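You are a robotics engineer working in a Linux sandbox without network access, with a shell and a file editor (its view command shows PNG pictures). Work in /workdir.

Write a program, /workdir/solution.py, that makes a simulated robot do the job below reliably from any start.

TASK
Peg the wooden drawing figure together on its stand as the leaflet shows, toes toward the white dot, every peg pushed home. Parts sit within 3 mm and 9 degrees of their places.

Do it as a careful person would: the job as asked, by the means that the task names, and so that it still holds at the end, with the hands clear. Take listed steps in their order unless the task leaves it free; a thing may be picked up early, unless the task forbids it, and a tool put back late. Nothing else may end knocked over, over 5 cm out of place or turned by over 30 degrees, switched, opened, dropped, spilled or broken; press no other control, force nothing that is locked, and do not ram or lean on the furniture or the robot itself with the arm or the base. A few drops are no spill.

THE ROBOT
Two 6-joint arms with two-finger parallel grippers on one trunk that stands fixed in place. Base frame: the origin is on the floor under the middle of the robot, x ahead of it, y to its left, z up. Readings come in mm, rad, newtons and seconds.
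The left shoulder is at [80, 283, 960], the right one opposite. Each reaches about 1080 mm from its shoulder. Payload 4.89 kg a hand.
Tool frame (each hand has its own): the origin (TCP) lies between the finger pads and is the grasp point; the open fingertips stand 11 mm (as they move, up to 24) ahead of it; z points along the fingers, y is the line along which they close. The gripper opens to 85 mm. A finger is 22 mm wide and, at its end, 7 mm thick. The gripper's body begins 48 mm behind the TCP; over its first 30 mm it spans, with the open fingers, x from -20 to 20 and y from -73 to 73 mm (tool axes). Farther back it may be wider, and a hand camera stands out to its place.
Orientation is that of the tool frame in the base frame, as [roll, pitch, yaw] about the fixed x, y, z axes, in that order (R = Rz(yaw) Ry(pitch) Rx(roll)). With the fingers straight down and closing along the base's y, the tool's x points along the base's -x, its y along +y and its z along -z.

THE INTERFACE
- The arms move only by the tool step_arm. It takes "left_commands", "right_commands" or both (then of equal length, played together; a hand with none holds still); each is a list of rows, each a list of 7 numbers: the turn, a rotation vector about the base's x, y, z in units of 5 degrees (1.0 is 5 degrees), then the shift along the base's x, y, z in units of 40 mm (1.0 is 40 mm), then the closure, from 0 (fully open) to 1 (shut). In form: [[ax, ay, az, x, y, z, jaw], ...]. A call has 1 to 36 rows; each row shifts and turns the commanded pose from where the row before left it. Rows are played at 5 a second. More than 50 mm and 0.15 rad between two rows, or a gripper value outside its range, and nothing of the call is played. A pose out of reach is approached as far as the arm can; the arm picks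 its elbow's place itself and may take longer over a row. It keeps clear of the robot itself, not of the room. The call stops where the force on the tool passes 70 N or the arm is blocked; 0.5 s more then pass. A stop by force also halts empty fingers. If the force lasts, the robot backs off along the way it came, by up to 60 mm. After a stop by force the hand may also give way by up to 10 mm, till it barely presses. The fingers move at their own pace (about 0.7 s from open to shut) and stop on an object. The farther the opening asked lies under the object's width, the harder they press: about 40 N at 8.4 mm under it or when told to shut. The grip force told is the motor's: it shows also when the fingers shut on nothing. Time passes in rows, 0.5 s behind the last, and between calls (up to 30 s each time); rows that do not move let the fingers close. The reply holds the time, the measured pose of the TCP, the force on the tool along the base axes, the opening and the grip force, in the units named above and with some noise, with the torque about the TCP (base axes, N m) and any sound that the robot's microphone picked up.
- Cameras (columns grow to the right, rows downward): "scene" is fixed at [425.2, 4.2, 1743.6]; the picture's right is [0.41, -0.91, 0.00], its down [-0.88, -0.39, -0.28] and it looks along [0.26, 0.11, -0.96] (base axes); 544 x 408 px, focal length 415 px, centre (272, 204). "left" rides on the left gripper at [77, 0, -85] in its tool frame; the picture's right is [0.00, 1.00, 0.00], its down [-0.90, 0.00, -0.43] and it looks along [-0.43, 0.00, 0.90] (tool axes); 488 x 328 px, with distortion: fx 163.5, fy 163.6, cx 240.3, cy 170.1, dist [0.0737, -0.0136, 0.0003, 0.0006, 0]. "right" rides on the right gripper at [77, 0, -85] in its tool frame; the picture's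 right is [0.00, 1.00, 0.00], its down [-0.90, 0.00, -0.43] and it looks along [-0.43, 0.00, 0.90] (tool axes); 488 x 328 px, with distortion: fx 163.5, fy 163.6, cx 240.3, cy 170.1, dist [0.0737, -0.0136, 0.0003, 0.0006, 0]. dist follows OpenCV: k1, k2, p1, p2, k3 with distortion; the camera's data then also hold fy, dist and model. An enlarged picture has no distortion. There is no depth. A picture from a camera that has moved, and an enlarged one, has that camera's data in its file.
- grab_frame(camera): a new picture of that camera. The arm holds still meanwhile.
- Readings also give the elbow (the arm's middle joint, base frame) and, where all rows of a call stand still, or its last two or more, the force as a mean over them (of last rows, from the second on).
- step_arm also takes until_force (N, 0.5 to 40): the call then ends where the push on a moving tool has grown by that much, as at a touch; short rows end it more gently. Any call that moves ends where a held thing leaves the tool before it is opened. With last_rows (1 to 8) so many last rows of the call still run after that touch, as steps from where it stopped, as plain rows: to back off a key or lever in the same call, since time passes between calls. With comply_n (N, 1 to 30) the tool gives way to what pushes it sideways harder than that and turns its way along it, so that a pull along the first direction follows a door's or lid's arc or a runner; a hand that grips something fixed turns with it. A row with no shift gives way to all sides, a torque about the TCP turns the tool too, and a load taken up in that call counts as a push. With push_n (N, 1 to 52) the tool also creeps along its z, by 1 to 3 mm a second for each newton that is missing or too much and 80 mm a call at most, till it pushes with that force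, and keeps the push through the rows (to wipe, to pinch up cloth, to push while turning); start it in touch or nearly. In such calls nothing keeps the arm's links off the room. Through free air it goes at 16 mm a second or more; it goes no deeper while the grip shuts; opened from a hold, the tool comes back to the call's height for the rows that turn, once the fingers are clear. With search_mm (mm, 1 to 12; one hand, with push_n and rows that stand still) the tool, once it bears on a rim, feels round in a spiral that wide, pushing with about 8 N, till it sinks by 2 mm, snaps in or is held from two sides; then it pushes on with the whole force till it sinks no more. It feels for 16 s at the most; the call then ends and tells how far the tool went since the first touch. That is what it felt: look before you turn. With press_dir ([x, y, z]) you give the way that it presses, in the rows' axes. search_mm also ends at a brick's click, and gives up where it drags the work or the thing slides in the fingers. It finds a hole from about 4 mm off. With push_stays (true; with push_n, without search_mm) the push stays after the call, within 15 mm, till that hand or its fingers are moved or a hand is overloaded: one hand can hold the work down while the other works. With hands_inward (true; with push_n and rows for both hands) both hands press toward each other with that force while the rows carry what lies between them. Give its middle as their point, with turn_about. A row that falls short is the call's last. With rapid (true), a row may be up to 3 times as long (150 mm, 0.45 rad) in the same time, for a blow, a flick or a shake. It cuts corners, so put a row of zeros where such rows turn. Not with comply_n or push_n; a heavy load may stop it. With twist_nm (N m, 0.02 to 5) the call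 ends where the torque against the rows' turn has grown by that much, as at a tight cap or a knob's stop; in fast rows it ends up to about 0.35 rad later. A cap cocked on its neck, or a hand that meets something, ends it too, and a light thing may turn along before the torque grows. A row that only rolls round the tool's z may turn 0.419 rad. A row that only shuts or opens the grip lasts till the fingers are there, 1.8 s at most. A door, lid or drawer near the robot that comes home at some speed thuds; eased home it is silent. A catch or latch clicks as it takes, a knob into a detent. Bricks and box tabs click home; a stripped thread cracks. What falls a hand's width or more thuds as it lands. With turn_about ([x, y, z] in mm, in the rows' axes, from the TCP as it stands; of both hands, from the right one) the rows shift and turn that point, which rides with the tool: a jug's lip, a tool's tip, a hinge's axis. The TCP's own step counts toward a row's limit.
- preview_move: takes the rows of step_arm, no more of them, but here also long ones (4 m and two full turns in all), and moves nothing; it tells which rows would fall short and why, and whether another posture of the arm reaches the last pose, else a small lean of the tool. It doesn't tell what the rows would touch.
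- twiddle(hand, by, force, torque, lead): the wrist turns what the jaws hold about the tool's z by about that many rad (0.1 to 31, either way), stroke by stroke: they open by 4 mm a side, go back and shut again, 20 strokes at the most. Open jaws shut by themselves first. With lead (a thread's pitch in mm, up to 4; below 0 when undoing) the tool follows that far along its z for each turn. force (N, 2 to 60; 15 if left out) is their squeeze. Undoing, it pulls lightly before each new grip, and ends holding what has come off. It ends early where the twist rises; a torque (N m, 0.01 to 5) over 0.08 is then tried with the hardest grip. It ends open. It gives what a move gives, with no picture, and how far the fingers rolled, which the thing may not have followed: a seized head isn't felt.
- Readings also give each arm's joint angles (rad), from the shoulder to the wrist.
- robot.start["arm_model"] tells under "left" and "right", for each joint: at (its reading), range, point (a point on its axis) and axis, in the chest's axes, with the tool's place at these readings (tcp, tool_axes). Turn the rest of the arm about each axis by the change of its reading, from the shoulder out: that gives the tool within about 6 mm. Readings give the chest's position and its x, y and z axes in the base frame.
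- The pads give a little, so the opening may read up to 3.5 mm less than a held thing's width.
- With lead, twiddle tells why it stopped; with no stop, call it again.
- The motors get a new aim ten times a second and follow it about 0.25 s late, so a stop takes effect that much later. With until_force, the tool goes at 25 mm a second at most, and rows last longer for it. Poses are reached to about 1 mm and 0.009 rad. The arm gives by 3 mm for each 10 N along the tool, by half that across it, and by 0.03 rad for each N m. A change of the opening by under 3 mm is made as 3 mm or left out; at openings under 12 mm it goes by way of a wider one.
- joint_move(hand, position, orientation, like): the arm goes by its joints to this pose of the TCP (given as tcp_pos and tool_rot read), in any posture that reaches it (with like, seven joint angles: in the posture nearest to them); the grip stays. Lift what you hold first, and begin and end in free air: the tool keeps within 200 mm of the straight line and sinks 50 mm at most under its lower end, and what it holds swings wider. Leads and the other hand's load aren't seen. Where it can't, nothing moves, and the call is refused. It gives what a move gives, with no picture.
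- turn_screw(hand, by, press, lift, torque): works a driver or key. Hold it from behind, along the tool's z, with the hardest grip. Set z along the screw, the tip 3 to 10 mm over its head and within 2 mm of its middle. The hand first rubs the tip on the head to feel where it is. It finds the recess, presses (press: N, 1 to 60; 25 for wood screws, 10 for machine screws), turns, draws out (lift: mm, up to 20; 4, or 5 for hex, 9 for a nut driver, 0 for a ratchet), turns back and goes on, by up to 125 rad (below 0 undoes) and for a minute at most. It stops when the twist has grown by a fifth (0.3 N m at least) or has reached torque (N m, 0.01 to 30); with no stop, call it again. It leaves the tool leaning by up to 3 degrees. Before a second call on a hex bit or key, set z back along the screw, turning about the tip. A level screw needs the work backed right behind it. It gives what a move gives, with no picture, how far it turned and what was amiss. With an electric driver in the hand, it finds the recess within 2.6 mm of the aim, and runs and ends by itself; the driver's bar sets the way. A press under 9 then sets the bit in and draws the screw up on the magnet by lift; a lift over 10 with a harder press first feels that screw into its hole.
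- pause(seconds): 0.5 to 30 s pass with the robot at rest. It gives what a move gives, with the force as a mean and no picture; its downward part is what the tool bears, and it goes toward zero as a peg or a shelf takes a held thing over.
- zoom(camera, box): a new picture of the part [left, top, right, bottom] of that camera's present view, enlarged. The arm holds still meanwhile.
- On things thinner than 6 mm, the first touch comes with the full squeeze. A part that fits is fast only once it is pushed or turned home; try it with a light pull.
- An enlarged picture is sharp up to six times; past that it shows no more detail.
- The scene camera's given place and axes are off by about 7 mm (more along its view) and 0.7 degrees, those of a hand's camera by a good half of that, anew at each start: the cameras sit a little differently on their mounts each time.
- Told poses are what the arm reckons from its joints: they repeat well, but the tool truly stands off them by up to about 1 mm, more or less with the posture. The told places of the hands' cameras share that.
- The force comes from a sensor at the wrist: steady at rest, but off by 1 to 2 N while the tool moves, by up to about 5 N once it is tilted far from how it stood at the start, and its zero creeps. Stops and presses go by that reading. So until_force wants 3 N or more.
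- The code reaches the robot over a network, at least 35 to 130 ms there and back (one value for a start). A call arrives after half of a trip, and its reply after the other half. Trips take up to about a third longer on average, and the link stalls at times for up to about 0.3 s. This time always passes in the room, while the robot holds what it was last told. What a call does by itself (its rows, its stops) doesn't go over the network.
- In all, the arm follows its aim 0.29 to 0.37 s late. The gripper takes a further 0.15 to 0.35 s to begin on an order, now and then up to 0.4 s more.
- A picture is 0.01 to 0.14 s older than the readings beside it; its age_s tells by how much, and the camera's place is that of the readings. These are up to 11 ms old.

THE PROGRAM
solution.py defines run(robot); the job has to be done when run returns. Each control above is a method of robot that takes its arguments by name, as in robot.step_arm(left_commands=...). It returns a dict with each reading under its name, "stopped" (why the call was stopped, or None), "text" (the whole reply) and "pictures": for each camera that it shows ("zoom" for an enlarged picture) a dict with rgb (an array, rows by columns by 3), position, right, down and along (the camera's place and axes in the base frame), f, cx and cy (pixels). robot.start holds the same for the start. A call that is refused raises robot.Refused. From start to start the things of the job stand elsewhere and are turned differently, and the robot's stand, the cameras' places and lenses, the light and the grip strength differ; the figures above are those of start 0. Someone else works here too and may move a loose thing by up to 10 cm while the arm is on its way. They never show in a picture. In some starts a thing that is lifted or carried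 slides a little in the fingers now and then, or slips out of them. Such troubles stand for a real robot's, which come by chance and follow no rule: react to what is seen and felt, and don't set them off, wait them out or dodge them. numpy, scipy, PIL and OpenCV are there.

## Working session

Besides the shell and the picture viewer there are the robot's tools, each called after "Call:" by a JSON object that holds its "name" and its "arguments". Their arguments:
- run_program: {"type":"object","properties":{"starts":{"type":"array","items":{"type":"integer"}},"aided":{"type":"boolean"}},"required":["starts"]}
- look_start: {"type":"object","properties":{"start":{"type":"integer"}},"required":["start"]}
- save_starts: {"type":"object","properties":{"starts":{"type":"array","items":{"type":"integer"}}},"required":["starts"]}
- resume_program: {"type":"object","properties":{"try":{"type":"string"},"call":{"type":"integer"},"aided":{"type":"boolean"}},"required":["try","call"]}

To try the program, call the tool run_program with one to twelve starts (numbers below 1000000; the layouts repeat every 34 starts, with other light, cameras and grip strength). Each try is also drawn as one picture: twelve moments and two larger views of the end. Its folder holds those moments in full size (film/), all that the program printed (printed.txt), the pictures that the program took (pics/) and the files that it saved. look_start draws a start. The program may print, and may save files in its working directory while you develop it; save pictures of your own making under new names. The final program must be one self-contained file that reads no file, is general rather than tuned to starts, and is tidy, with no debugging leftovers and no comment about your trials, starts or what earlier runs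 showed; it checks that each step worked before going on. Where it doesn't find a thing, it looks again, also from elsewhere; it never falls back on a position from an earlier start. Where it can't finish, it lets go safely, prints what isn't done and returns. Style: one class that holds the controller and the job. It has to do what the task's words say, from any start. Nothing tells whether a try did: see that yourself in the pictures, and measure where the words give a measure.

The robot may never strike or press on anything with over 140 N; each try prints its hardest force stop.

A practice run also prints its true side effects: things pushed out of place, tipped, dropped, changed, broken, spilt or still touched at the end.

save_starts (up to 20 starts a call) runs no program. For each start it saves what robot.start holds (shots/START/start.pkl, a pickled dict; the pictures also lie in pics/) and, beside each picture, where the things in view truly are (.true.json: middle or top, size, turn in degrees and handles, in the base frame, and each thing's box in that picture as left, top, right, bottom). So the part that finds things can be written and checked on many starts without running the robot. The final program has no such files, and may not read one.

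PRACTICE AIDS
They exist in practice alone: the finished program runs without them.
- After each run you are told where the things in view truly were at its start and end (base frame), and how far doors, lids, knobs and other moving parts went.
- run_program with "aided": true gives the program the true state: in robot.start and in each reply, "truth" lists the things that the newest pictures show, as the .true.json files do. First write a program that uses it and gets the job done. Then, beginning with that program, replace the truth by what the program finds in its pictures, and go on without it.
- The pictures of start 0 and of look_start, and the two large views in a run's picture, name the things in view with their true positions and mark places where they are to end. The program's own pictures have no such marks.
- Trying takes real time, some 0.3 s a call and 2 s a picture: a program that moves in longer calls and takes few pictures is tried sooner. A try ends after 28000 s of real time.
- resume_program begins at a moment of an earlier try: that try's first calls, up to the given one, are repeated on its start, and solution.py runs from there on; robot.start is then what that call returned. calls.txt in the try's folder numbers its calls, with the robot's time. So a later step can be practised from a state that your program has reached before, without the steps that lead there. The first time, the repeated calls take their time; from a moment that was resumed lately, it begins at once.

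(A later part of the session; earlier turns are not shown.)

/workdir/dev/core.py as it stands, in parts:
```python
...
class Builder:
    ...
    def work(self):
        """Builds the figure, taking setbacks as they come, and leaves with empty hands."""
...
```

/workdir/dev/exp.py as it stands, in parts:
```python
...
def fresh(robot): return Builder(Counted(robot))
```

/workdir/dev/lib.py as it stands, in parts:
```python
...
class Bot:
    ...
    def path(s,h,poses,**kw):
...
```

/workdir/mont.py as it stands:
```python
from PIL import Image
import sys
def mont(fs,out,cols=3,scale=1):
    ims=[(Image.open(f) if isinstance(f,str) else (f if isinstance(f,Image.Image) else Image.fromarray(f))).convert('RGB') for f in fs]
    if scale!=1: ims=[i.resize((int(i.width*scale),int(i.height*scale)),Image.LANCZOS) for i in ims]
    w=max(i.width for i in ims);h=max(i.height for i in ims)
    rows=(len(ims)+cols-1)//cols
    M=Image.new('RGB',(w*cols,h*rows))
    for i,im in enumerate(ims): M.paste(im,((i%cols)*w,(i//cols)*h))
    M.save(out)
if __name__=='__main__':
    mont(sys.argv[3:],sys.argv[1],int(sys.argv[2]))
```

```bash
cd /workdir; cat dev/p6_plan.py dev/exp.py dev/exp_hook.py; cat runs/021_start9/log.txt | tail -45
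```

```text
    # ------------------------------------------------------------ choosing grips

    def site(self, part, pose, way_out=Z, without=(), extra=()):
        """A place to take the part from or to bring it to; it comes and goes along way_out."""
        if part.shape.fold == 0 and abs(pose[2, 2]) < 0.98:
            pose = pose @ spin(np.arctan2(pose[2, 1], pose[2, 0]) * Z)
        return SimpleNamespace(poses=pose @ part.shape.turns, way_out=way_out,
                               room=self.room(without=[part, *without], extra=extra))

    def reach_costs(self, hand, holds, site):
        """For each hold: what it costs to have the part so at the site (inf: it can't be done), and in which turn."""
        tools = (site.poses[None] @ holds.tool[:, None]).reshape(-1, 4, 4)
        widths = np.repeat(np.ceil(holds.width / 2) * 2 - 1, len(site.poses))
        stages = [(0, 0, PLAY), (0, 0, 0), (BACK_OFF, 0, PLAY), (0, LIFT, 0), (12, 0, PLAY), (28, 0, PLAY), (0, 10, 0)]
        least, slack, first = np.full(len(tools), 10.0), np.full(len(tools), 1.0), inverse(hand, tools)[0]
        for back, lift, play in stages:
            rows = np.flatnonzero(least > TIGHT)
            q, left = inverse(hand, shift(lift * site.way_out) @ tools[rows] @ shift(-back * Z))
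            slack[rows] = np.minimum(slack[rows], left)
            least[rows] *= (left > 0.03) & (np.abs(q - first[rows]).max(1) < 0.7)
            for width in np.unique(widths[rows]):
                some = (least[rows] > TIGHT) & (widths[rows] == width)
                if some.any():
                    least[rows[some]] = np.minimum(least[rows[some]], self.clearance(
                        hand, q[some], min(width + play, OPEN), site.room, enough=10.0))
        costs = np.where(least > TIGHT, 3 / np.maximum(least, TIGHT) + ramp(slack, 0.3, 0), np.inf).reshape(-1, len(site.poses))
        return costs.min(1), site.poses[costs.argmin(1)]

    def best_grip(self, part, source, target, holds=None):
        """The cheapest grip in which one hand can take the part at the source, if any, and leave it at the target."""
        best = SimpleNamespace(part=part, cost=np.inf)
        for first, hand in itertools.product(range(0, len(HOLDS[part.kind]), 60), SIDE):
            some = (holds[hand] if holds else HOLDS[part.kind])[first:first + 60]
            some = some[some.cost + 0.9 < best.cost]
            picks, sources = self.reach_costs(hand, some, source) if source else (0 * some.cost, some.tool)
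            rows = np.flatnonzero(some.cost + picks + 0.4 < best.cost)
            places, targets = self.reach_costs(hand, some[rows], target)
            totals = some.cost[rows] + picks[rows] + places
            if totals.min(initial=np.inf) < best.cost:
                k = totals.argmin()
                best = SimpleNamespace(part=part, cost=totals[k], hand=hand, hold=some[rows[k]], site=target,
                                       source=sources[rows[k]], target=targets[k])
        return best

    def usable_holds(self, part, site, most=90):
        """For each hand, a choice of the holds in which it can have the part at the site."""
        usable = {}
        for hand in SIDE:
            holds = HOLDS[part.kind].copy()
            holds.cost += np.concatenate([self.reach_costs(hand, holds[k:k + 200], site)[0] for k in range(0, len(holds), 200)])
            order = np.argsort(holds.cost + self.random.uniform(0, 1.5, len(holds)))[:most]
            usable[hand] = holds[order[np.isfinite(holds.cost[order])]]
        return usable

    def resting_places(self, part):
        """Poses in which the part could be laid down clear of everything, without end; handy ones come oftener."""
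        spots = apply(self.board, grid(np.arange(-140, 111, 10), np.arange(-350, 351, 10), [0]))
        points = np.concatenate([apply(body.T, body.shape.skin) for body in self.bodies() if body is not part])
        space = cKDTree(points[:, :2]).query(spots[:, :2])[0] - 0.6 * part.shape.radius
        odds = np.clip(space, 0, 40) ** 2 * np.exp(-norm(spots - [700, self.board[1, 3], self.table]) / 150) + 1e-9
        tree, rests = cKDTree(points), [up for up in part.shape.rests if up[2] > -0.9]
        while True:
            up = rests[self.random.integers(len(rests))]
            pose = spin(self.random.uniform(0, 2 * np.pi) * Z) @ swing(up, Z) @ shift(-part.shape.centre)
            spot = spots[self.random.choice(len(spots), p=odds / odds.sum())]
            pose = shift(spot - apply(pose, part.shape.corners)[:, 2].min() * Z) @ pose
            yield pose, tree.query(apply(pose, part.shape.skin))[0].min()

    def plan_rest(self, part, source, holds, target=None):
        """A grip that lays the part down somewhere else, if possible so that it can go on from there to the target."""
        onward = self.usable_holds(part, target) if target else None
        options = []
        for tried, (pose, space) in enumerate(self.resting_places(part)):
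            if tried > 150 or sum(cost < 20 for cost, _, _ in options) > 5:
                break
            if space > 10:
                rest = self.site(part, pose)
                grip = self.best_grip(part, source, rest, holds)
                if np.isfinite(grip.cost):
                    later = self.best_grip(part, rest, target, onward).cost if target else 0
                    wobbly = 0.12 * part.shape.radius * (pose[2, 2] > 0.99 and part.kind != "foot")
                    options.append((grip.cost + min(later, 40) + wobbly + 30 / space, tried, grip))
        return min(options)[2] if options else None

    def plan_detour(self, part, target):
        """A grip that gets the part, or one that is in its way, into a better place."""
        source = self.site(part, part.T)
        holds = self.usable_holds(part, source)
        grip = self.plan_rest(part, source, holds, target) if any(map(len, holds.values())) else None
        neighbours = sorted((other for other in self.loose if other is not part), key=lambda other: norm(middle(other) - middle(part)))
        for count, other in enumerate(neighbours[:3], 1):
            if grip is None and any(map(len, self.usable_holds(part, self.site(part, part.T, without=neighbours[:count])).values())):
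                source = self.site(other, other.T)
                grip = self.plan_rest(other, source, self.usable_holds(other, source))
        return grip

    def open_sockets(self, kind, parent):
        """Where on the figure parts of a kind are still missing: (the parts that take the pegs, the pose)."""
        parents = [body for body in self.figure if body.kind == parent]
        if kind == "pelvis":
            tops = sorted((point(body.T, body.shape.sockets[0][:3, 3]) for body in parents), key=lambda top: top @ self.stand.T[:3, 0])
            x = unit(tops[1] - tops[0])
            y = unit(cross(self.stand.T[:3, 2], x))
            sockets = [(parents, frame(np.stack([x, y, cross(x, y)], 1), np.mean(tops, 0)))]
        else:
            numbers = (1, 2) if kind == "upper arm" else (0, 1) if kind == "foot" else (0,)
            sockets = [([body], body.T @ body.shape.sockets[k]) for body in parents for k in numbers]
        return [(bodies, T) for bodies, T in sockets
                if all(norm(body.T[:3, 3] - T[:3, 3]) > 10 for body in self.figure if body.kind == kind)]

    def choose(self, kind, parent):
        """The part of this kind to take next, its socket and the grip, such that its twin gets in, too."""
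        parts, sockets = [part for part in self.loose if part.kind == kind], self.open_sockets(kind, parent)
        sources, options = [self.site(part, part.T) for part in parts], []
        for (i, part), (j, (parents, socket)) in itertools.product(enumerate(parts), enumerate(sockets)):
            target = self.site(part, socket, socket[:3, 2])
            grip = self.best_grip(part, sources[i], target)
            grip.parents, grip.socket, grip.site, later = parents, socket, target, 0
            if len(parts) == len(sockets) == 2 and np.isfinite(grip.cost):
                twin, other = parts[1 - i], sockets[1 - j][1]
                later = self.best_grip(twin, sources[1 - i], self.site(twin, other, other[:3, 2], extra=[thing(kind, socket)])).cost
            options.append((min(grip.cost, 60) + min(later, 20), len(options), grip))
        return min(options)[2]
from debug import *
sys.path.insert(0,'/workdir')
from mont import mont
def off(A,B): return np.r_[np.degrees(turn_between(A,B)),B[:3,3]-A[:3,3]]
def local(A,B): M=inv(A)@B; return np.r_[np.degrees(turn_between(np.eye(4),M)),M[:3,3]]
def tilt(T): return int(np.degrees(np.arccos(np.clip(T[2,2],-1,1))))
def fm(v,n=1): return '['+' '.join(f'{x:.{n}f}' for x in np.ravel(v))+']'
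def describe(g):
    if g is None or not np.isfinite(g.cost): return 'none'
    H=g.hold; lean=np.degrees(np.arccos(np.clip(-H.tool[2,2],-1,1))); c=point(inv(H.tool),H.contact)
    return f'{g.part.kind} at{fm(middle(g.part),0)} t{tilt(g.part.T)}>{tilt(g.target)} {g.hand[0]}{lean:.0f}/w{H.width:.0f}/d{fingertip(H.width)-c[2]:.0f}/x{c[0]:.0f}={g.cost:.1f}'
COUNT=[0]
def say(b,*a): print(f"{b.robot.n} t{b.readings['time']:.0f}",*a,file=open('log.txt','a'))
def pic(b,tag,views,bodies,centre,r=42):
    os.makedirs('dbg',exist_ok=True)
    ims=[draw(v,bodies,b.bodies(),crop=(centre,r,300)) for v in views]
    cv2.imwrite(f'dbg/{b.robot.n:04d}_{tag}.jpg',np.concatenate(ims,1)[...,::-1])
def log(b,what,*a):
    if what in('grip','detour'): say(b,what.upper(),describe(a[0]))
    elif what in('look','held'):
        part,view,m,T0=a; say(b,' ',what,f'{m:.2f}',fm(local(T0,part.T)),*([f'gap {b.gap(view.hand)}'] if what=='held' else [])); pic(b,what,[view],[part],middle(part))
    elif what in('sight','depth','seat'):
        g,views=a[:2]; S=b.socket(g); extra=[fm(p,0) for p in a[2]] if what=='sight' else [str(x)[:17] if not isinstance(x,float) else round(x,2) for x in a[2:]]
        if what=='depth': extra.append(fm(b.readings[g.hand+'_force']))
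        say(b,' ',what,fm(local(S,g.part.T)),*extra); pic(b,what,views,b.figure+[g.part],S[:3,3]+6*S[:3,2])
        if os.path.exists('/workdir/KEEP'): P(open(f'dbg/{b.robot.n:04d}_{what}.pkl','wb')).dump(([pack(v) for v in views],b.figure,g.part))
    elif what=='step':
        checkpoint(b,f'{b.robot.n}')
        if os.path.exists('/workdir/STOP'): raise SystemExit
    elif what=='inspect':
        views,gone=a; S=b.stand.T
        say(b,' inspect gone',[g.kind for g in gone],' '.join(f'{p.kind}:{match(p,views,b.bodies(),.7):.2f}' for p in b.figure))
        for p in b.figure[1:]:
            m=local(p.parents[0].T@p.offset,p.T); say(b,'    ',p.kind,fm(m),fm(point(inv(S),middle(p))))
        os.makedirs('dbg',exist_ok=True); c=np.mean([middle(p) for p in b.figure],0)
        cv2.imwrite(f'dbg/{b.robot.n:04d}_inspect.jpg',np.concatenate([draw(v,b.figure,b.bodies(),crop=(c,200,600)) for v in views],1)[...,::-1])
        P(open(f'dbg/{b.robot.n:04d}_inspect.pkl','wb')).dump(([pack(v) for v in views],b.figure,None))
    else: say(b,' ',what,*[round(x,2) if isinstance(x,float) else str(x)[:90] for x in a])
Builder.log=log
def resume(robot,path):
    b=restore(robot,path)
    for k,v in dict(last_seen=[],doubted=ORIGIN,figure_in_doubt=False,grip=None).items():
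        if not hasattr(b,k): setattr(b,k,v)
    return b
def fresh(robot): return Builder(Counted(robot))
from exp import *
VARIANTS={
 'old':(1.4,[(1,1,-1.6,4),(1,1,-1.6,0),(1,1,1,0),(0,1,1.4,0),(0,0,1.8,-.3),(0,0,1.8,-3)],False),
 'big':(1.9,[(1,1,-1.8,4),(1,1,-1.8,0),(1,1,1.2,0),(0,1,2.7,0),(0,0,4,-.3),(0,0,4.5,-3)],False),
 'both':(1.9,[(1,1,-1.8,4),(1,1,-1.8,0),(1,1,1.2,0),(.5,.7,2.2,0),(0,0,3.4,-.5),(0,0,3.8,-3)],False),
 'staged':(1.7,[(1,1,-1.6,4),(1,1,-1.6,0),(1,1,1,0),(.5,1,1.4,0),(0,1,1.8,0),(0,.5,2.2,0),(0,0,2.6,-.3),(0,0,2.6,-3)],True),
}
def hook(b,grip,name):
    dip,stages,staged=VARIANTS[name]; stages=np.array(stages,float)
    hand,socket,room=grip.hand,b.socket(grip),b.room(grip.hand)
    rows=np.concatenate([np.linspace(a,c,6)[1:] for a,c in zip(stages,stages[1:])]); options=[]
    for corner in TENON:
        toward=np.sign(corner); tilts=rows[:,:2]@[rad(11)*toward[0]*Y,-rad(7)*toward[1]*X]
        poses=socket@shift(corner+rows[:,2:]@[toward,Z])@spin(tilts)@shift((PEG-dip)*Z-corner)@inv(b.held[hand][1])
        q,slack=inverse(hand,poses); ease=min(b.clearance(hand,q,b.gap(hand),room).min(),150*slack.min(),2)
        back=(socket[:3,:3]@toward)@(b.home-b.stand.T[:3,3])
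        options.append((ease+.02*back+b.random.uniform(0,.2),len(options),poses,toward,corner))
    ease,_,poses,toward,corner=max(options)
    b.arrive(hand,poses[0],3); pivot=point(b.held[hand][1],corner-(PEG-dip)*Z); errs=[]
    def err(T): errs.append(fm((point(b.tool(hand),pivot)-point(T,pivot))@socket[:3,:3]*[toward[0],toward[1],1]))
    err(poses[0])
    if staged:
        for k in range(0,len(poses),5):
            b.play(hand,poses[k+(k==0):k+5]); err(poses[k+4]); errs.append(f"F{b.readings[hand+'_force'][2]:.0f}")
            if k<len(poses)-5: b.arrive(hand,poses[k+4])
    else: b.play(hand,poses[1:]); err(poses[-1])
    s0=b.stand.T; adv=stages[-1,2]-.2
    for body in b.figure: body.T=shift(socket[:3,:3]@toward*adv)@body.T
    return toward,errs,s0
def quiet(b,grip):
    log=Builder.log; Builder.log=lambda *a:None; b.measure(grip,''); Builder.log=log
def go(robot):
    b=fresh(robot); b.advance(); grip=b.choose('foot','stand'); b.log('grip',grip); b.take(grip); b.carry(grip); hand=grip.hand; b.home=b.stand.T[:3,3].copy()
    grip.offsets=[inv(p.T)@grip.target for p in grip.parents]
    b.arrive(hand,shift(17*Z)@b.seated(grip),8); b.sight(grip)
    for rep in range(6):
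        for name in [*VARIANTS,'search']:
            b.arrive(hand,shift((PEG+2.5)*Z)@b.seated(grip),5)
            if name=='search':
                s0=b.stand.T; toward=b.random.normal(0,.4,3)*[1,1,0]; b.arrive(hand,shift(toward+(PEG+1)*Z)@b.seated(grip),5)
                r=b.note(b.robot.step_arm(**{hand+'_commands':[[0]*6+[1]]*3},push_n=8,search_mm=2,press_dir=[0,0,-1]))
                errs=[str(r['stopped'])[:150]]+[l[:200] for l in r['text'].split('\n') if 'felt' in l or 'sank' in l or 'search' in l]
            else: toward,errs,s0=hook(b,grip,name)
            quiet(b,grip); m=local(b.socket(grip),grip.part.T)
            say(b,name,'OK ' if m[5]<8.3 else 'BAD',fm(toward[:2]),fm(m),'stand',fm(local(s0,b.stand.T)[2:5]),'F',fm(b.readings[hand+'_force']),*errs)
            if m[5]<8.3 and name!='search':
                st=b.line(hand,shift(-(m[5]+1.6)*Z)@b.tool(hand),1.6,until_force=4); quiet(b,grip); m=local(b.socket(grip),grip.part.T); say(b,'     push',fm(m),str(st)[:16])
            b.line(hand,shift((17-m[5])*Z)@b.tool(hand),3); b.arrive(hand,shift(17*Z)@b.seated(grip),5); quiet(b,grip)
369 t388 search OK  [0.4 -0.2] [-0.2 -0.2 1.1 0.2 -0.2 0.6] stand [-0.1 0.5 -0.8] F [-4.1 2.8 8.2] None
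392 t406 old OK  [1.0 -1.0] [-0.4 -0.1 -0.5 0.1 -0.3 6.2] stand [0.3 1.8 -1.8] F [-0.1 -0.1 -0.1] [-0.6 0.3 -0.8] [0.1 0.0 0.7]
400 t410      push [-0.8 -0.4 -0.4 0.1 -0.4 0.7] stopped in row 5
425 t429 big OK  [-1.0 -1.0] [-0.0 0.1 -0.4 -0.2 -0.4 4.8] stand [0.4 -5.2 -4.6] F [-0.4 0.1 0.1] [-0.3 -0.6 0.4] [0.7 0.4 -0.4]
433 t433      push [-0.3 -0.2 -0.4 -0.1 -0.4 0.7] stopped in row 5
454 t448 both OK  [1.0 1.0] [-0.1 0.3 0.2 0.1 0.0 5.2] stand [-0.4 3.5 3.3] F [-0.1 0.1 -0.3] [0.0 0.1 0.3] [-0.3 -0.4 0.1]
462 t452      push [-0.2 -0.1 0.8 0.2 -0.3 0.8] stopped in row 5
502 t486 staged OK  [-1.0 -1.0] [0.2 -1.2 0.3 -0.5 -0.5 4.3] stand [0.2 -3.1 -2.2] F [0.5 0.3 2.0] [-0.0 -0.3 0.1] [0.0 -0.0 1.1] F3 [-0.4 -1.2 -1.5] F6 [-0.3 0.5 0.2] F1 [0.7 -0.3 -0.7] F-0 [-0.4 -0.1 -0.6] F-0 [0.2 0.0 0.2] F-0 [-0.3 0.0 0.5] F2
510 t489      push [0.4 -2.3 -0.0 -0.4 -0.5 2.8] stopped in row 4
535 t521 search OK  [0.2 0.2] [-0.2 0.0 0.3 0.3 -0.4 0.6] stand [0.2 -0.0 -0.5] F [-5.0 -0.5 7.9] None
557 t538 old OK  [1.0 1.0] [-0.1 -0.1 0.4 0.2 0.1 5.7] stand [-0.3 2.2 1.2] F [0.2 0.1 -0.2] [-0.4 0.1 0.1] [0.6 -0.4 0.3]
565 t542      push [-0.5 -0.5 0.7 0.1 -0.3 0.8] stopped in row 5
588 t559 big OK  [-1.0 -1.0] [0.3 0.0 -0.3 0.3 -0.4 5.7] stand [0.3 -3.8 -3.6] F [-1.0 1.0 0.8] [0.4 0.6 -0.5] [-0.5 -0.3 1.0]
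596 t563      push [0.1 -0.3 -0.2 -0.1 -0.4 0.8] stopped in row 5
621 t583 both OK  [1.0 1.0] [-0.3 -0.1 0.7 0.2 0.1 4.3] stand [-0.4 4.1 3.6] F [-0.3 0.4 0.0] [-0.3 -0.2 0.1] [0.3 -0.3 -1.1]
629 t586      push [-0.7 -0.1 0.9 0.2 -0.3 0.7] None
674 t625 staged OK  [1.0 1.0] [-0.0 0.3 -0.2 -0.2 0.1 5.8] stand [0.2 2.9 2.4] F [-0.3 0.2 -0.2] [-0.0 -0.3 0.2] [-0.1 -0.2 0.4] F2 [-1.0 -0.8 -1.4] F1 [-0.3 -0.6 0.7] F6 [1.5 1.0 -3.2] F2 [-0.4 -0.4 0.5] F0 [-0.3 0.8 -0.3] F0 [-0.0 0.1 0.1] F-0
682 t629      push [-0.3 -0.1 -0.0 -0.2 -0.4 0.8] stopped in row 5
705 t659 search OK  [-0.4 0.7] [-0.6 -0.7 0.8 0.1 -0.4 0.7] stand [0.1 0.1 0.5] F [0.1 3.0 6.8] None
726 t675 old OK  [-1.0 -1.0] [0.0 0.1 -0.2 -0.1 -0.2 5.5] stand [0.2 -1.3 -1.2] F [-0.1 -0.4 -0.1] [-0.4 -0.2 0.0] [-0.3 -0.5 -0.1]
734 t678      push [-0.1 -0.1 -0.0 -0.1 -0.3 0.7] stopped in row 5
757 t696 big OK  [-1.0 -1.0] [-0.4 0.3 -0.2 -0.1 -0.4 5.6] stand [0.4 -4.9 -4.7] F [-0.5 1.3 0.7] [-0.9 -0.1 -0.4] [0.5 0.7 0.7]
765 t700      push [-0.4 0.1 -0.1 -0.0 -0.3 0.8] stopped in row 5
787 t717 both OK  [1.0 1.0] [0.0 -0.2 0.2 0.2 0.1 5.0] stand [-0.2 3.4 2.6] F [0.0 -0.2 0.3] [0.6 -0.3 0.6] [-0.5 -1.1 -0.2]
795 t720      push [-0.4 -0.4 0.5 0.2 0.1 0.7] None
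837 t757 staged OK  [-1.0 -1.0] [-0.6 0.3 -0.7 -0.3 0.2 5.6] stand [0.3 -2.1 -2.8] F [-0.4 0.0 -0.2] [-0.2 0.1 0.3] [0.4 -0.0 0.8] F3 [-1.0 -0.9 -1.7] F6 [0.2 -0.1 0.0] F-0 [-0.1 0.9 0.4] F0 [0.0 -0.6 0.4] F-0 [0.1 0.4 0.0] F-1 [0.0 0.3 0.1] F-0
845 t761      push [-0.8 -0.1 -0.5 -0.2 -0.0 1.2] stopped in row 5
868 t791 search OK  [0.1 0.1] [-0.7 -0.3 0.5 -0.1 -0.4 1.3] stand [0.4 -0.3 0.2] F [0.2 2.4 6.6] None
891 t809 old OK  [1.0 1.0] [-0.5 -0.5 0.1 0.2 -0.0 5.7] stand [-0.4 1.6 1.8] F [-0.4 -0.1 -0.2] [0.3 -0.6 0.3] [0.2 -0.1 0.2]
899 t812      push [-0.5 -0.8 0.6 0.1 -0.2 1.4] stopped in row 5
919 t828 big OK  [-1.0 -1.0] [0.4 0.3 -0.3 0.2 -0.3 5.2] stand [0.3 -4.7 -3.7] F [-1.0 1.7 0.5] [-0.0 -0.1 -0.3] [0.4 -0.4 0.8]
927 t831      push [0.2 0.0 -0.4 -0.1 -0.2 1.4] stopped in row 5
951 t850 both OK  [1.0 1.0] [-0.0 0.1 0.6 0.5 0.2 4.9] stand [-0.4 4.2 3.4] F [1.1 -1.9 0.1] [-0.1 -0.3 0.3] [0.4 -0.0 0.3]
959 t853      push [-0.1 -0.2 0.8 0.2 0.0 1.4] stopped in row 5
1002 t891 staged OK  [-1.0 -1.0] [0.1 -0.9 -0.7 -0.2 0.2 4.9] stand [0.3 -2.4 -2.8] F [-0.2 0.2 -0.4] [-0.0 -0.6 0.4] [0.4 0.6 1.1] F2 [-0.7 -1.8 -1.7] F6 [0.0 0.3 0.8] F0 [0.3 0.3 0.2] F-0 [-0.6 0.4 0.7] F-0 [0.1 -0.2 0.8] F0 [0.1 -0.1 -0.1] F0
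1010 t894      push [-0.1 -1.7 -0.6 -0.3 -0.1 1.7] stopped in row 5
1034 t925 search OK  [-0.4 0.3] [-0.5 0.0 0.1 -0.0 -0.2 2.0] stand [0.4 -0.9 0.1] F [3.3 0.8 6.3] None
1058 t944 old OK  [1.0 1.0] [0.1 -0.2 0.2 0.5 0.1 5.7] stand [-0.3 1.4 0.9] F [-0.6 -0.4 -0.3] [-0.1 0.2 0.5] [-0.1 -0.6 0.6]
1066 t947      push [-0.0 -0.5 0.5 0.1 -0.0 2.1] stopped in row 5
1088 t964 big BAD [1.0 1.0] [-0.1 0.1 0.5 2.4 3.0 10.5] stand [-0.4 1.9 1.6] F [-0.1 -1.8 7.7] [-0.4 -0.4 0.0] [-0.1 0.0 5.4]
1112 t982 both OK  [1.0 1.0] [-0.4 0.3 0.2 0.3 0.1 5.3] stand [-0.4 3.3 3.5] F [1.0 -2.2 1.2] [0.5 0.0 0.1] [-0.1 -0.2 0.3]
1120 t986      push [-0.5 -0.0 0.7 0.2 -0.1 2.2] stopped in row 5
1161 t1021 staged OK  [-1.0 -1.0] [-0.5 0.3 -0.2 -0.2 -0.2 5.8] stand [0.2 -2.6 -2.0] F [-0.1 -0.4 -0.1] [-0.3 0.3 -0.5] [0.3 -0.3 0.8] F1 [-1.0 -1.1 -2.1] F4 [0.3 0.9 0.3] F0 [-0.1 -0.2 0.2] F-0 [-0.4 -0.1 0.1] F0 [0.3 0.1 0.0] F0 [0.3 -0.1 0.2] F0
1169 t1024      push [-0.8 0.0 0.0 -0.1 -0.2 2.2] stopped in row 5
1193 t1040 search OK  [0.3 0.0] [-0.5 -0.2 0.5 0.2 -0.2 2.2] stand [0.0 0.2 -0.0] F [-0.2 -0.7 0.4] stopped in row 3 (left hand): it sank and bears again, or is held from two sides; the commanded pose is now the measured one stopped in row 3 (left hand): it sank and bears again, or is held from two sides; the commanded pose is now the measured one
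```

```bash
cd /workdir; for s in 3 6 9; do echo == $s; grep -a search runs/021_start$s/log.txt | cut -c1-190; done; echo; cat dev/p3_vision.py
```

```text
== 3
378 t389 search OK  [0.1 -0.6] [-0.3 0.5 -0.2 0.9 -4.3 4.2] stand [-0.1 0.1 -0.0] F [-0.4 -0.1 -0.2] stopped in row 3 (left hand): it sank and bears again, or is held from two sides; the com
524 t521 search BAD [-1.1 0.5] [-1.1 -1.3 0.8 -1.5 -3.0 8.8] stand [0.0 4.1 2.1] F [3.2 3.6 7.3] None
680 t640 search BAD [-0.3 -0.7] [0.8 -0.2 0.6 -1.5 -2.0 9.0] stand [0.1 1.9 2.3] F [-0.8 -0.1 -0.2] stopped in row 3 (left hand): it sank and bears again, or is held from two sides; the comm
838 t772 search BAD [1.0 -0.4] [1.1 -0.9 -0.1 -0.2 3.6 10.1] stand [0.1 -1.5 -2.4] F [-4.7 3.2 9.2] None
1009 t902 search OK  [-0.1 0.3] [-0.2 -0.0 1.7 0.6 -0.2 1.1] stand [-0.4 0.7 0.1] F [-0.5 -0.4 0.1] stopped in row 3 (left hand): it sank and bears again, or is held from two sides; the comm
1174 t1027 search OK  [0.0 0.0] [-0.2 -0.3 0.1 0.6 -0.3 1.2] stand [-0.1 -0.5 -0.3] F [-0.7 -0.7 -0.2] stopped in row 3 (left hand): it sank and bears again, or is held from two sides; the c
== 6
359 t396 search OK  [0.2 0.0] [0.5 0.1 -3.0 0.8 1.0 0.3] stand [0.0 -1.1 0.7] F [4.6 1.8 6.9] None
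523 t527 search OK  [-0.7 -0.1] [0.0 0.7 -1.3 -0.6 -0.3 0.9] stand [0.0 -0.2 1.1] F [1.0 0.2 0.4] stopped in row 3 (left hand): it sank and bears again, or is held from two sides; the comman
684 t651 search OK  [-0.0 0.1] [0.1 -0.0 0.3 -0.7 -1.0 1.2] stand [0.1 0.9 1.2] F [0.4 -1.0 0.3] stopped in row 3 (left hand): it sank and bears again, or is held from two sides; the command
857 t787 search OK  [-0.2 0.9] [-0.4 0.1 -1.1 -0.6 -0.5 1.0] stand [0.2 0.2 1.2] F [1.3 -0.7 0.7] stopped in row 3 (left hand): it sank and bears again, or is held from two sides; the comman
1028 t920 search OK  [0.3 -0.0] [-0.6 0.2 -0.9 -0.6 -0.9 0.9] stand [0.1 -0.4 1.4] F [0.3 -0.3 0.9] stopped in row 3 (left hand): it sank and bears again, or is held from two sides; the comm
1197 t1065 search OK  [0.2 -0.0] [-1.2 0.4 -0.3 -0.8 -1.1 0.9] stand [0.0 0.1 1.1] F [3.6 1.2 7.4] None
== 9
369 t388 search OK  [0.4 -0.2] [-0.2 -0.2 1.1 0.2 -0.2 0.6] stand [-0.1 0.5 -0.8] F [-4.1 2.8 8.2] None
535 t521 search OK  [0.2 0.2] [-0.2 0.0 0.3 0.3 -0.4 0.6] stand [0.2 -0.0 -0.5] F [-5.0 -0.5 7.9] None
705 t659 search OK  [-0.4 0.7] [-0.6 -0.7 0.8 0.1 -0.4 0.7] stand [0.1 0.1 0.5] F [0.1 3.0 6.8] None
868 t791 search OK  [0.1 0.1] [-0.7 -0.3 0.5 -0.1 -0.4 1.3] stand [0.4 -0.3 0.2] F [0.2 2.4 6.6] None
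1034 t925 search OK  [-0.4 0.3] [-0.5 0.0 0.1 -0.0 -0.2 2.0] stand [0.4 -0.9 0.1] F [3.3 0.8 6.3] None
1193 t1040 search OK  [0.3 0.0] [-0.5 -0.2 0.5 0.2 -0.2 2.2] stand [0.0 0.2 -0.0] F [-0.2 -0.7 0.4] stopped in row 3 (left hand): it sank and bears again, or is held from two sides; the comm

# ---------------------------------------------------------------- seeing

# For each paint: the range of its hue, in degrees of the plane of tints, and its least chroma.
HUES = {LIGHT: (54, 105, 0.25), BROWN: (33, 55, 0.28), RED: (-15, 9, 0.5), MAHOGANY: (9, 33, 0.17)}


def project(view, points):
    local = (points - view.T[:3, 3]) @ view.T[:3, :3]
    return local[..., :2] / np.maximum(local[..., 2:], 1) * view.f + view.centre


def pixels_per_mm(view, p):
    return view.f / max((p - view.T[:3, 3]) @ view.T[:3, 2], 1)


def sample(image, pixels):
    pixels = pixels.astype(np.float32)
    return cv2.remap(image, pixels[..., 0], pixels[..., 1], cv2.INTER_LINEAR).astype(np.float32)


def plan_of(view, image, corner, size, height, cell):
    """The image as it falls on the level plane at height; rows run along x from corner, columns along y."""
    K = np.array([[view.f, 0, view.centre[0]], [0, view.f, view.centre[1]], [0, 0, 1]])
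    H = K @ view.T[:3, :3].T @ np.stack([cell * Y, cell * X, np.append(corner, height) - view.T[:3, 3]], 1)
    plan = cv2.warpPerspective(image, H, (int(size[1]), int(size[0])), flags=cv2.INTER_LINEAR | cv2.WARP_INVERSE_MAP)
    plan[H[2, 0] * np.arange(size[1]) + H[2, 1] * np.arange(size[0])[:, None] + H[2, 2] < 1] = 0
    return plan


def ramp(value, none, full):
    return np.clip((value - none) / (full - none), 0, 1)


def tints(colours):
    """Logarithms of red over green and of green over blue."""
    logs = np.log(np.asarray(colours, np.float32) + 4)
    return logs[..., 0] - logs[..., 1], logs[..., 1] - logs[..., 2]


def looks_like(colours, paint):
    """How well colours go with a paint, from 0 to 1."""
    colours = np.asarray(colours, np.float32)
    redness, yellowness = tints(colours)
    hue, chroma = np.degrees(np.arctan2(yellowness, redness)), np.hypot(redness, yellowness)
    low, high, vivid = HUES[paint]
    if paint == BROWN:
        high = high + 25 * ramp(colours[..., 0], 235, 250) * ramp(colours[..., 1], 235, 200)
    if paint == RED:
        high = high + 20 * ramp(chroma, 0.65, 0.85)
    likeness = ramp(hue, low - 3, low + 3) * ramp(hue, high + 3, high - 3) * ramp(chroma, 0.6 * vivid, vivid)
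    if paint == LIGHT:
        return np.maximum(likeness, 0.8 * ramp(colours[..., 1], 225, 245))
    return likeness


def hidden(points, eye, body, spare=None):
    """Which points the body hides from eye, its piece number spare left out."""
    back = inv(body.T)
    eye, rays = point(back, eye), (points - eye) @ back[:3, :3].T
    gone, directions = np.zeros(len(points), bool), unit(rays)
    for k, piece in enumerate(body.shape.pieces):
        if k == spare or piece.facing is not None:
            continue
        near = ~gone & (norm(cross(directions, piece.centre - eye)) < piece.radius)
        if near.any():
            rates = rays[near] @ piece.planes[:, :3].T + 1e-12
            crossings = -(piece.planes[:, :3] @ eye + piece.planes[:, 3] - 0.05) / rates
            enter = np.where(rates < 0, crossings, 0).max(1)
            gone[near] = enter < np.where(rates > 0, crossings, 1).min(1, initial=1)
    return gone


def outline(body, view, others=(), spacing=3.5):
    """Points on the body's visible outlines, with their outward normals in the picture."""
    eye, rows = view.T[:3, 3], []
    scale, spot = pixels_per_mm(view, middle(body)), project(view, middle(body))
    if scale > view.f / 25 or norm(spot - spot.clip(0, view.free.shape[::-1])) > 2 * scale * body.shape.radius:
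        return None
    for k, piece in enumerate(body.shape.pieces):
        corners = apply(body.T, piece.points)
        pixels = project(view, corners)
        a = cv2.convexHull(pixels.astype(np.float32), returnPoints=False)[:, 0]
        b = np.roll(a, -1)
        lengths = norm(pixels[b] - pixels[a]) + 1e-9
        run = np.cumsum(lengths)
        count = int(np.clip(run[-1] / spacing, 8, 160))
        at = (np.arange(count) + 0.5) * run[-1] / count
        side = np.searchsorted(run, at)
        a, b, share = a[side], b[side], ((run[side] - at) / lengths[side])[:, None]
        points = corners[a] * share + corners[b] * (1 - share)
        normals = unit((pixels[b] - pixels[a])[:, ::-1] * [1, -1])
        keep = sample(view.free, project(view, points)[None])[0] > 0.99
        if piece.facing is not None:
            keep &= (piece.facing[a] @ body.T[:3, :3].T * unit(eye - points)).sum(1) > 0.15
            keep &= (piece.facing.mean(0) @ body.T[:3, :3].T * unit(eye - points)).sum(1) > 0.2
        if keep.any():
            keep[keep] = ~hidden(points[keep], eye, body, k if piece.facing is None else piece.owner)
        rows.append(np.c_[points, normals, np.tile([piece.paint, run[-1] / count, k], (count, 1))][keep])
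    rows = np.concatenate(rows)
    rays = np.reshape([middle(other) for other in others], (-1, 3)) - eye
    for other, aside in zip(others, norm(cross(rays, unit(middle(body) - eye)))):
        if other is not body and len(rows) and aside < 1.2 * (other.shape.radius + body.shape.radius):
            rows = rows[~hidden(rows[:, :3], eye, other)]
    if len(rows) < 3:
        return None
    return SimpleNamespace(points=rows[:, :3], normals=rows[:, 3:5], paints=rows[:, 5].astype(int),
                           lengths=rows[:, 6] / scale, pieces=rows[:, 7].astype(int), scale=scale)


def find_edges(view, rim, reach):
    """For each outline point: how many pixels outward the likeliest edge lies, and how good it is."""
    span = max(reach * rim.scale, 1.5)
    per_pixel = 2 if span < 10 else 1
    count = int(np.ceil((span + 2.5) * per_pixel))
    offsets = np.arange(-count, count + 1) / per_pixel
    pixels = project(view, rim.points)[:, None] + offsets[:, None] * rim.normals[:, None]
    tangents = rim.normals[:, None, ::-1] * [1, -1]
    colours = sum(sample(view.image, pixels + t * tangents) for t in (-1, 0, 1)) / 3
    change = colours[:, 3 * per_pixel:-per_pixel] - colours[:, per_pixel:-3 * per_pixel]
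    inner, outer = colours[:, :-4 * per_pixel], colours[:, 4 * per_pixel:]
    offsets = offsets[2 * per_pixel:-2 * per_pixel]
    steep = norm(change)
    contrast = steep / (norm(inner + outer) / 2 + 40)
    score = contrast / (contrast + 0.1) * ramp(contrast, 0.015, 0.05)
    for paint in np.unique(rim.paints):
        rows = rim.paints == paint
        if paint in (DARK, WHITE):
            score[rows] *= (change[rows].sum(-1) > 0) == (paint == DARK)
        else:
            score[rows] *= (0.15 + 0.85 * looks_like(inner[rows], paint)) * (1 - 0.35 * looks_like(outer[rows], paint))
    score *= sample(view.free, pixels[:, 2 * per_pixel:-2 * per_pixel]) > 0.99
    score[:, 1:-1] *= (steep[:, 1:-1] >= steep[:, 2:]) & (steep[:, 1:-1] >= steep[:, :-2])
    best = 1 + (score * np.exp(-0.5 * (offsets / span) ** 2))[:, 1:-1].argmax(1)
    rows = np.arange(len(best))
    before, peak, after = steep[rows, best - 1], steep[rows, best], steep[rows, best + 1]
    between = np.clip((after - before) / np.maximum(2 * peak - before - after, 1e-3) / 2, -0.5, 0.5)
    return offsets[best] + between / per_pixel, score[rows, best]


def leeway(turns, shifts, axes=np.eye(3)):
    """The weights of a prior that lets a pose turn (degrees) and shift (mm) so much about given axes."""
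    blocks = np.kron(np.eye(2), axes)
    return blocks @ np.diag(np.r_[rad(np.ones(3) * turns), np.ones(3) * shifts] ** -2.0) @ blocks.T


def loosely(body, turns, shifts):
    """For fit: a body that may turn about its middle and shift."""
    return [body], leeway(turns, shifts), body.shape.centre


def fit(groups, views, reaches, others=(), mounts=()):
    """Moves bodies, and cameras on their mounts, till the outlines lie on the edges in the pictures.

    groups: (bodies that move as one, leeway, pivot in the first one's axes); a group may lie within an
    earlier one. mounts: (views that share an error, leeway in camera axes). reaches: how far edges are
    looked for, round by round. Returns how far each of the mounts has moved, as a pose.
    """
    moving = list({id(body): body for bodies, _, _ in groups for body in bodies}.values())
    everything = moving + [other for other in others if not among(other, moving)]
    size = 6 * (len(groups) + len(mounts))
    prior, total = np.zeros((size, size)), np.zeros(size)
    for k, entry in enumerate([*groups, *mounts]):
        prior[6 * k:6 * k + 6, 6 * k:6 * k + 6] = entry[1]
    for reach in reaches:
        pivots = [point(bodies[0].T, pivot) for bodies, _, pivot in groups]
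        slopes, misses, weights, widths = [], [], [], []
        for body, view in itertools.product(moving, views):
            rim = outline(body, view, everything)
            if rim is None:
                continue
            offsets, quality = find_edges(view, rim, reach)
            local = (rim.points - view.T[:3, 3]) @ view.T[:3, :3]
            push = np.c_[rim.normals, -(rim.normals * local[:, :2]).sum(1) / local[:, 2]] * view.f / local[:, 2:]
            outward = push @ view.T[:3, :3].T
            slope = np.zeros((len(local), size))
            for k, (bodies, _, _) in enumerate(groups):
                if among(body, bodies):
                    slope[:, 6 * k:6 * k + 6] = np.c_[cross(rim.points - pivots[k], outward), outward]
            for k, (mounted, _) in enumerate(mounts, len(groups)):
                if among(view, mounted):
                    slope[:, 6 * k:6 * k + 6] = -np.c_[cross(local, push), push]
            slopes.append(slope)
            misses.append(offsets)
            weights.append(quality * rim.lengths / (1 + (0.3 * rim.scale) ** 2) / 3)
            widths.append(np.full(len(local), max(0.4 * reach * rim.scale, 0.8)))
        if not slopes:
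            break
        slopes, misses, weights, widths = map(np.concatenate, (slopes, misses, weights, widths))
        step = np.zeros(size)
        for slack in (3, 2, 1.4, 1, 1, 1):
            trusted = slopes.T * weights / (1 + ((slopes @ step - misses) / (widths * slack)) ** 2) ** 2
            step = np.linalg.solve(trusted @ slopes + prior, trusted @ misses - prior @ total)
        total += step
        twists = step.reshape(-1, 6)
        for (bodies, _, _), pivot, twist in list(zip(groups, pivots, twists))[::-1]:
            motion = nudged(np.eye(4), twist, pivot)
            for body in bodies:
                body.T = motion @ body.T
        for (mounted, _), twist in zip(mounts, twists[len(groups):]):
            for view in mounted:
                view.T = view.T @ nudged(np.eye(4), twist, ORIGIN)
    return [nudged(np.eye(4), twist, ORIGIN) for twist in total.reshape(-1, 6)[len(groups):]]


def evidence(body, views, others=(), within=0.35):
    """Per view: the length of the body's outline that lies on a fitting edge, and that is in sight."""
    found = np.zeros((len(views), 2))
    for k, view in enumerate(views):
        rim = outline(body, view, others)
        if rim is not None:
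            width = max(within * rim.scale, 1.0)
            offsets, quality = find_edges(view, rim, 2 * width / rim.scale)
            found[k] = rim.lengths @ (ramp(quality, 0.08, 0.35) * ramp(np.abs(offsets), 1.5 * width, 0.5 * width)), rim.lengths.sum()
    return found


def match(body, views, others=(), within=0.35):
    """The share of the body's outline that the pictures bear out."""
    met, seen = evidence(body, views, others, within).sum(0)
    return met / (seen + 5)


def find_stand(view, region, height, cell=2.0):
    """The stand where the picture shows a brown disc with a white dot, or None."""
    size = ((region[1] - region[0]) / cell).astype(int)
    plan = plan_of(view, view.image, region[0], size, height, cell).astype(np.float32)
    free = (plan_of(view, view.free, region[0], size, height, cell) > 0).astype(np.float32)
    redness = np.clip(tints(plan)[0], 0, 0.45) * free
    radii = norm(grid(*[np.arange(-40, 41) * cell] * 2)).reshape(81, 81)
    means, shares = [], []
    for mask in (radii < 55, (radii > 66) & (radii < 80)):
        kernel = (mask / mask.sum()).astype(np.float32)
        shares.append(cv2.filter2D(free, -1, kernel, borderType=cv2.BORDER_CONSTANT))
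        means.append(cv2.filter2D(redness, -1, kernel, borderType=cv2.BORDER_CONSTANT) / (shares[-1] + 0.02))
    score = (means[0] - means[1]) * (shares[0] > 0.6) * (shares[1] > 0.4)
    if score.max() < 0.12:
        return None
    centre = np.array(np.unravel_index(score.argmax(), score.shape))
    angles = rad(np.arange(0, 360, 2))
    ring = centre + 48 / cell * bearing(angles)[:, :2]
    blue = cv2.GaussianBlur(plan[..., 2], (0, 0), 3 / cell)
    dot = angles[sample(blue, ring[None, :, ::-1])[0].argmax()]
    stand = thing("stand", shift(np.append(region[0] + centre * cell, height)) @ spin((dot - np.pi / 2) * Z))
    fit([loosely(stand, [0.3, 0.3, 10], 15)], [view], (8, 6, 4, 3, 2, 1))
    return stand if match(stand, [view], within=0.8) > 0.45 else None


def camera_pose(picture):
    axes = np.stack([picture["right"], picture["down"], picture["along"]], 1)
    return frame(Rotation.from_matrix(axes).as_matrix(), picture["position"])


def stitch(tiles, gains):
    """One evenly exposed view out of enlarged pictures that a camera took from one place."""
    f = tiles[0]["f"]
    boxes = np.array([(np.array([(0, 0), tile["rgb"].shape[1::-1]]) - [tile["cx"], tile["cy"]]) * f / tile["f"]
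                      for tile in tiles])
    corner = boxes[:, 0].min(0)
    size = tuple(np.round(boxes[:, 1].max(0) - corner).astype(int).tolist())
    total, weight = np.zeros(size[::-1] + (3,), np.float32), np.zeros(size[::-1], np.float32)
    exposures = []
    for tile, box in zip(tiles, boxes):
        scale = f / tile["f"]
        warp = np.c_[np.eye(2) * scale, box[0] - corner + (scale - 1) / 2]
        rgb = cv2.GaussianBlur(tile["rgb"].astype(np.float32), (0, 0), 0.6)
        rgb = cv2.warpAffine(rgb, warp, size, borderMode=cv2.BORDER_REPLICATE)
        inward = np.minimum.outer(*[np.minimum(np.arange(n), np.arange(n)[::-1]) for n in tile["rgb"].shape[:2]])
        share = cv2.warpAffine(inward.astype(np.float32), warp, size)
        both = (share > 1) & (weight > 1) & (rgb[..., 2] < 200)
        exposures.append(np.median((total[both, 2] / weight[both] + 2) / (rgb[both, 2] + 2)) if both.any() else 1)
        total += rgb * (exposures[-1] * share)[..., None]
        weight += share
    image = total * gains.astype(np.float32) / np.maximum(weight * np.median(exposures), 1e-3)[..., None]
    free = cv2.erode((weight > 0).astype(np.uint8), np.ones((3, 3)), borderType=cv2.BORDER_CONSTANT, borderValue=0)
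    return SimpleNamespace(T=camera_pose(tiles[0]), f=f, centre=-corner - 0.5, free=free,
                           image=(image + 0.5).clip(0, 255).astype(np.uint8))


def blank_out(view, centres, radii):
    """Marks what the balls hide as not free to see."""
    for centre, radius in zip(centres, radii + 0.4):
        ray = centre - view.T[:3, 3]
        if norm(ray) > radius + 15:
            ring = ray + (CIRCLE @ swing(Z, unit(ray))[:3, :3].T) * radius / np.sqrt(1 - (radius / norm(ray)) ** 2)
            ring = ring[unit(ring) @ view.T[:3, 2] > 0.1]
            if len(ring) > 2:
                polygon = cv2.convexHull(project(view, view.T[:3, 3] + ring).round().astype(np.int32))
                cv2.fillConvexPoly(view.free, polygon, 0)
```

```bash
cd /workdir; grep -a "inspect gone" runs/020_start*/log.txt | cut -c1-420; ls runs/020_start1/dbg | grep inspect; cat dev/debug.py; cat dev/sub.py
```

```text
runs/020_start1/log.txt:1262 t1534  inspect gone ['hand'] stand:0.96 foot:0.82 foot:0.82 shin:0.90 shin:0.90 thigh:0.89 thigh:0.95 pelvis:0.88 waist:0.80 chest:0.89 neck:0.79 head:0.78 beret:0.93 upper arm:0.85 upper arm:0.79 forearm:0.67 forearm:0.80 hand:0.02 hand:0.68
runs/020_start3/log.txt:1409 t1829  inspect gone [] stand:0.97 foot:0.89 foot:0.91 shin:0.94 shin:0.95 thigh:0.93 thigh:0.91 pelvis:0.97 waist:0.89 chest:0.87 neck:0.86 head:0.92 beret:0.84 upper arm:0.93 upper arm:0.92 forearm:0.93 forearm:0.91 hand:0.75 hand:0.85
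runs/020_start6/log.txt:512 t627  inspect gone [] stand:0.88 foot:0.86 foot:0.82
runs/020_start6/log.txt:1643 t2056  inspect gone ['hand'] stand:0.95 foot:0.84 foot:0.77 shin:0.95 shin:0.87 thigh:0.92 thigh:0.85 pelvis:0.85 waist:0.68 chest:0.75 neck:0.77 head:0.74 beret:0.86 upper arm:0.74 upper arm:0.80 forearm:0.53 forearm:0.68 hand:0.80 hand:0.31
runs/020_start7/log.txt:1402 t1719  inspect gone ['hand'] stand:0.92 foot:0.79 foot:0.80 shin:0.89 shin:0.91 thigh:0.92 thigh:0.92 pelvis:0.94 waist:0.88 chest:0.90 neck:0.83 head:0.86 beret:0.83 upper arm:0.74 upper arm:0.87 forearm:0.62 forearm:0.71 hand:0.67 hand:0.05
runs/020_start9/log.txt:1282 t1594  inspect gone [] stand:0.93 foot:0.84 foot:0.89 shin:0.95 shin:0.92 thigh:0.96 thigh:0.90 pelvis:0.86 waist:0.87 chest:0.89 neck:0.81 head:0.81 beret:0.79 upper arm:0.85 upper arm:0.87 forearm:0.86 forearm:0.80 hand:0.82
runs/020_start9/log.txt:1458 t1793  inspect gone [] stand:0.95 foot:0.88 foot:0.89 shin:0.91 shin:0.95 thigh:0.97 thigh:0.92 pelvis:0.92 waist:0.89 chest:0.91 neck:0.81 head:0.83 beret:0.88 upper arm:0.92 upper arm:0.91 forearm:0.88 forearm:0.90 hand:0.90 hand:0.90
1262_inspect.jpg
1262_inspect.pkl
"""dev harness: records the calls, draws overlays"""
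import os, sys, time, pickle
os.environ['OMP_NUM_THREADS']=os.environ['OPENBLAS_NUM_THREADS']='1'
import numpy as np, cv2
import core
from core import *
cv2.setNumThreads(1)
np.set_printoptions(suppress=True,precision=2,linewidth=170)
def draw(view,bodies,others=(),scale=1,crop=None,reach=None):
    im=view.image.copy(); im[view.free==0]=(im[view.free==0]*.6+[60,0,60]).astype(np.uint8)
    o=np.zeros(2)
    if crop is not None:
        c=project(view,crop[0][None])[0]; h=crop[1]*pixels_per_mm(view,crop[0]); scale=crop[2]/2/h; o=c-h
    im=cv2.warpAffine(im,np.c_[np.eye(2)*scale,-o*scale],(crop[2],crop[2]) if crop is not None else (int(im.shape[1]*scale),int(im.shape[0]*scale)),flags=cv2.INTER_CUBIC)
    for b in bodies:
        rim=outline(b,view,list(bodies)+list(others))
        if rim is None: continue
        off,ql=find_edges(view,rim,max(.7,2/rim.scale)); good=(ql>.15)&(abs(off)<max(1,.35*rim.scale))
        for p,g in zip((project(view,rim.points)-o)*scale,good): cv2.circle(im,(int(p[0]*16),int(p[1]*16)),12,(0,255,255) if g else (255,0,255),-1,cv2.LINE_AA,4)
    return im
def pack(view):
    d=dict(vars(view)); d['image']=cv2.imencode('.png',view.image)[1]; d['free']=cv2.imencode('.png',view.free)[1]; return d
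def unpack(d):
    v=SimpleNamespace(**d); v.image=cv2.imdecode(d['image'],-1); v.free=cv2.imdecode(d['free'],-1); return v
class Counted:
    """robot wrapper: counts the calls, logs them"""
    def __init__(s,robot,n=0): s.r=robot; s.n=n; s.start=robot.start; s.Refused=robot.Refused; s.log=open('calls.log','a')
    def __getattr__(s,k):
        f=getattr(s.r,k)
        def g(**kw):
            s.n+=1; r=f(**kw)
            if k!='zoom': print(s.n,k,{a:(len(v) if a.endswith('commands') else v) for a,v in kw.items()},r.get('time'),r.get('stopped'),file=s.log,flush=True)
            if r.get('truth'): s.track(r['truth'])
            return r
        return g
    def track(s,truth):
        things=truth['things'] if isinstance(truth,dict) else truth
        known=s.__dict__.setdefault('known',[]); fresh=[]; used=[]
        for t in things:
            k=[u for u in known if u['name']==t['name'] and norm(np.subtract(u['centre'],t['centre']))<2.5 and not any(u is w for w in used)]
            (used.append(k[0]) if k else fresh.append(t))
        for t in fresh:
            k=sorted([u for u in known if u['name']==t['name'] and not any(u is w for w in used)],key=lambda u:norm(np.subtract(u['centre'],t['centre'])))
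            twin=any(w in t['name'] for w in('foot','shin','thigh','arm','hand')) and sum(u['name']==t['name'] for u in known)<2
            if k and not (twin and norm(np.subtract(k[0]['centre'],t['centre']))>120):
                print(s.n,t['name'],k[0]['centre'],'->',t['centre'],'tilt',t['tilt'],'yaw',t['yaw'],file=open('truth.log','a')); k[0].update(t); used.append(k[0])
            else: known.append(dict(t)); used.append(known[-1]); print(s.n,'NEW',t['name'],t['centre'],file=open('truth.log','a'))
class P(pickle.Pickler):
    def persistent_id(s,o):
        for k,v in KIT.items():
            if o is v: return k
class U(pickle.Unpickler):
    def persistent_load(s,k): return KIT[k]
def checkpoint(b,tag):
    d={k:v for k,v in vars(b).items() if k!='robot'}
    P(open(f'ck_{tag}.pkl','wb')).dump((d,b.robot.n if b.robot else 0)); print('ck',tag,b.robot.n,file=open('ck.txt','a'))
def restore(robot,path,cls=None):
    d,n=U(open(path,'rb')).load(); b=(cls or Builder).__new__(cls or Builder); vars(b).update(d)
    b.robot=Counted(robot,n) if robot else None
    return b
def sub(f,*pairs):
    s=open(f).read()
    for a,b in pairs:
        assert s.count(a)==1,(f,a,s.count(a)); s=s.replace(a,b)
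    open(f,'w').write(s)
def between(f,a,b,new):
    s=open(f).read(); assert s.count(a)==1,(f,a,s.count(a)); i=s.index(a); j=s.index(b,i) if b else len(s)
    open(f,'w').write(s[:i]+new+s[j:])
```

```bash
cd /workdir; cat > solution.py <<'E'
import sys; sys.path.insert(0,'/workdir/dev')
from exp import *
def run(robot):
    fresh(robot).work()
E
python - <<'E'
import cv2,numpy as np
a=cv2.imread('runs/020_start1/dbg/1262_inspect.jpg'); b=cv2.imread('runs/020_start7/dbg/1402_inspect.jpg')
im=np.concatenate([a,b],0); cv2.imwrite('tmp.png',cv2.resize(im,None,fx=.75,fy=.75,interpolation=cv2.INTER_AREA)); print(im.shape)
E
grep -a -A19 "inspect gone" runs/020_start3/log.txt | tail -19
```

```text
(1200, 1800, 3)
1409 t1829  inspect gone [] stand:0.97 foot:0.89 foot:0.91 shin:0.94 shin:0.95 thigh:0.93 thigh:0.91 pelvis:0.97 waist:0.89 chest:0.87 neck:0.86 head:0.92 beret:0.84 upper arm:0.93 upper arm:0.92 forearm:0.93 forearm:0.91 hand:0.75 hand:0.85
1409 t1829      foot [-1.0 -0.5 0.3 0.1 -0.3 0.8] [-12.5 5.8 5.7]
1409 t1829      foot [-0.8 -0.8 0.8 0.1 -0.1 0.8] [12.4 6.1 5.7]
1409 t1829      shin [1.0 0.3 -0.0 0.0 -0.2 -0.4] [-12.6 -0.1 48.5]
1409 t1829      shin [1.0 0.7 -0.0 0.1 0.0 -0.3] [12.3 0.2 48.6]
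1409 t1829      thigh [-0.1 0.0 0.0 -0.0 0.1 -0.1] [-12.8 0.1 105.8]
1409 t1829      thigh [-0.1 0.2 -0.0 0.1 0.1 -0.1] [12.4 0.1 105.9]
1409 t1829      pelvis [-0.2 -0.1 -1.7 0.0 -0.6 -0.1] [-0.3 -0.0 147.5]
1409 t1829      waist [-0.4 -0.1 -0.0 0.0 -0.1 -0.1] [-0.4 0.1 171.6]
1409 t1829      chest [0.6 0.1 -0.1 -0.0 -0.1 0.0] [-0.5 0.1 206.4]
1409 t1829      neck [-0.0 -0.1 -0.0 -0.0 0.0 -0.1] [-0.6 0.1 230.9]
1409 t1829      head [-0.0 0.3 -0.0 0.1 -0.0 -0.1] [-0.6 0.1 255.3]
1409 t1829      beret [0.1 -0.3 0.0 0.1 -0.0 0.5] [-0.5 0.1 274.9]
1409 t1829      upper arm [0.1 2.8 -0.0 0.3 -0.1 0.2] [42.9 0.0 242.2]
1409 t1829      upper arm [-0.1 -2.5 0.0 -0.3 -0.0 0.4] [-44.2 -0.0 242.2]
1409 t1829      forearm [0.5 1.6 -0.0 0.1 0.0 0.6] [64.6 -0.1 275.0]
1409 t1829      forearm [0.1 -2.1 -0.0 -0.4 0.0 0.3] [-66.1 -0.1 274.5]
1409 t1829      hand [0.0 -0.5 1.6 -0.5 0.1 0.2] [-83.8 -0.1 298.8]
1409 t1829      hand [2.3 0.4 179.4 0.2 -0.1 0.1] [81.9 -0.4 299.4]
```

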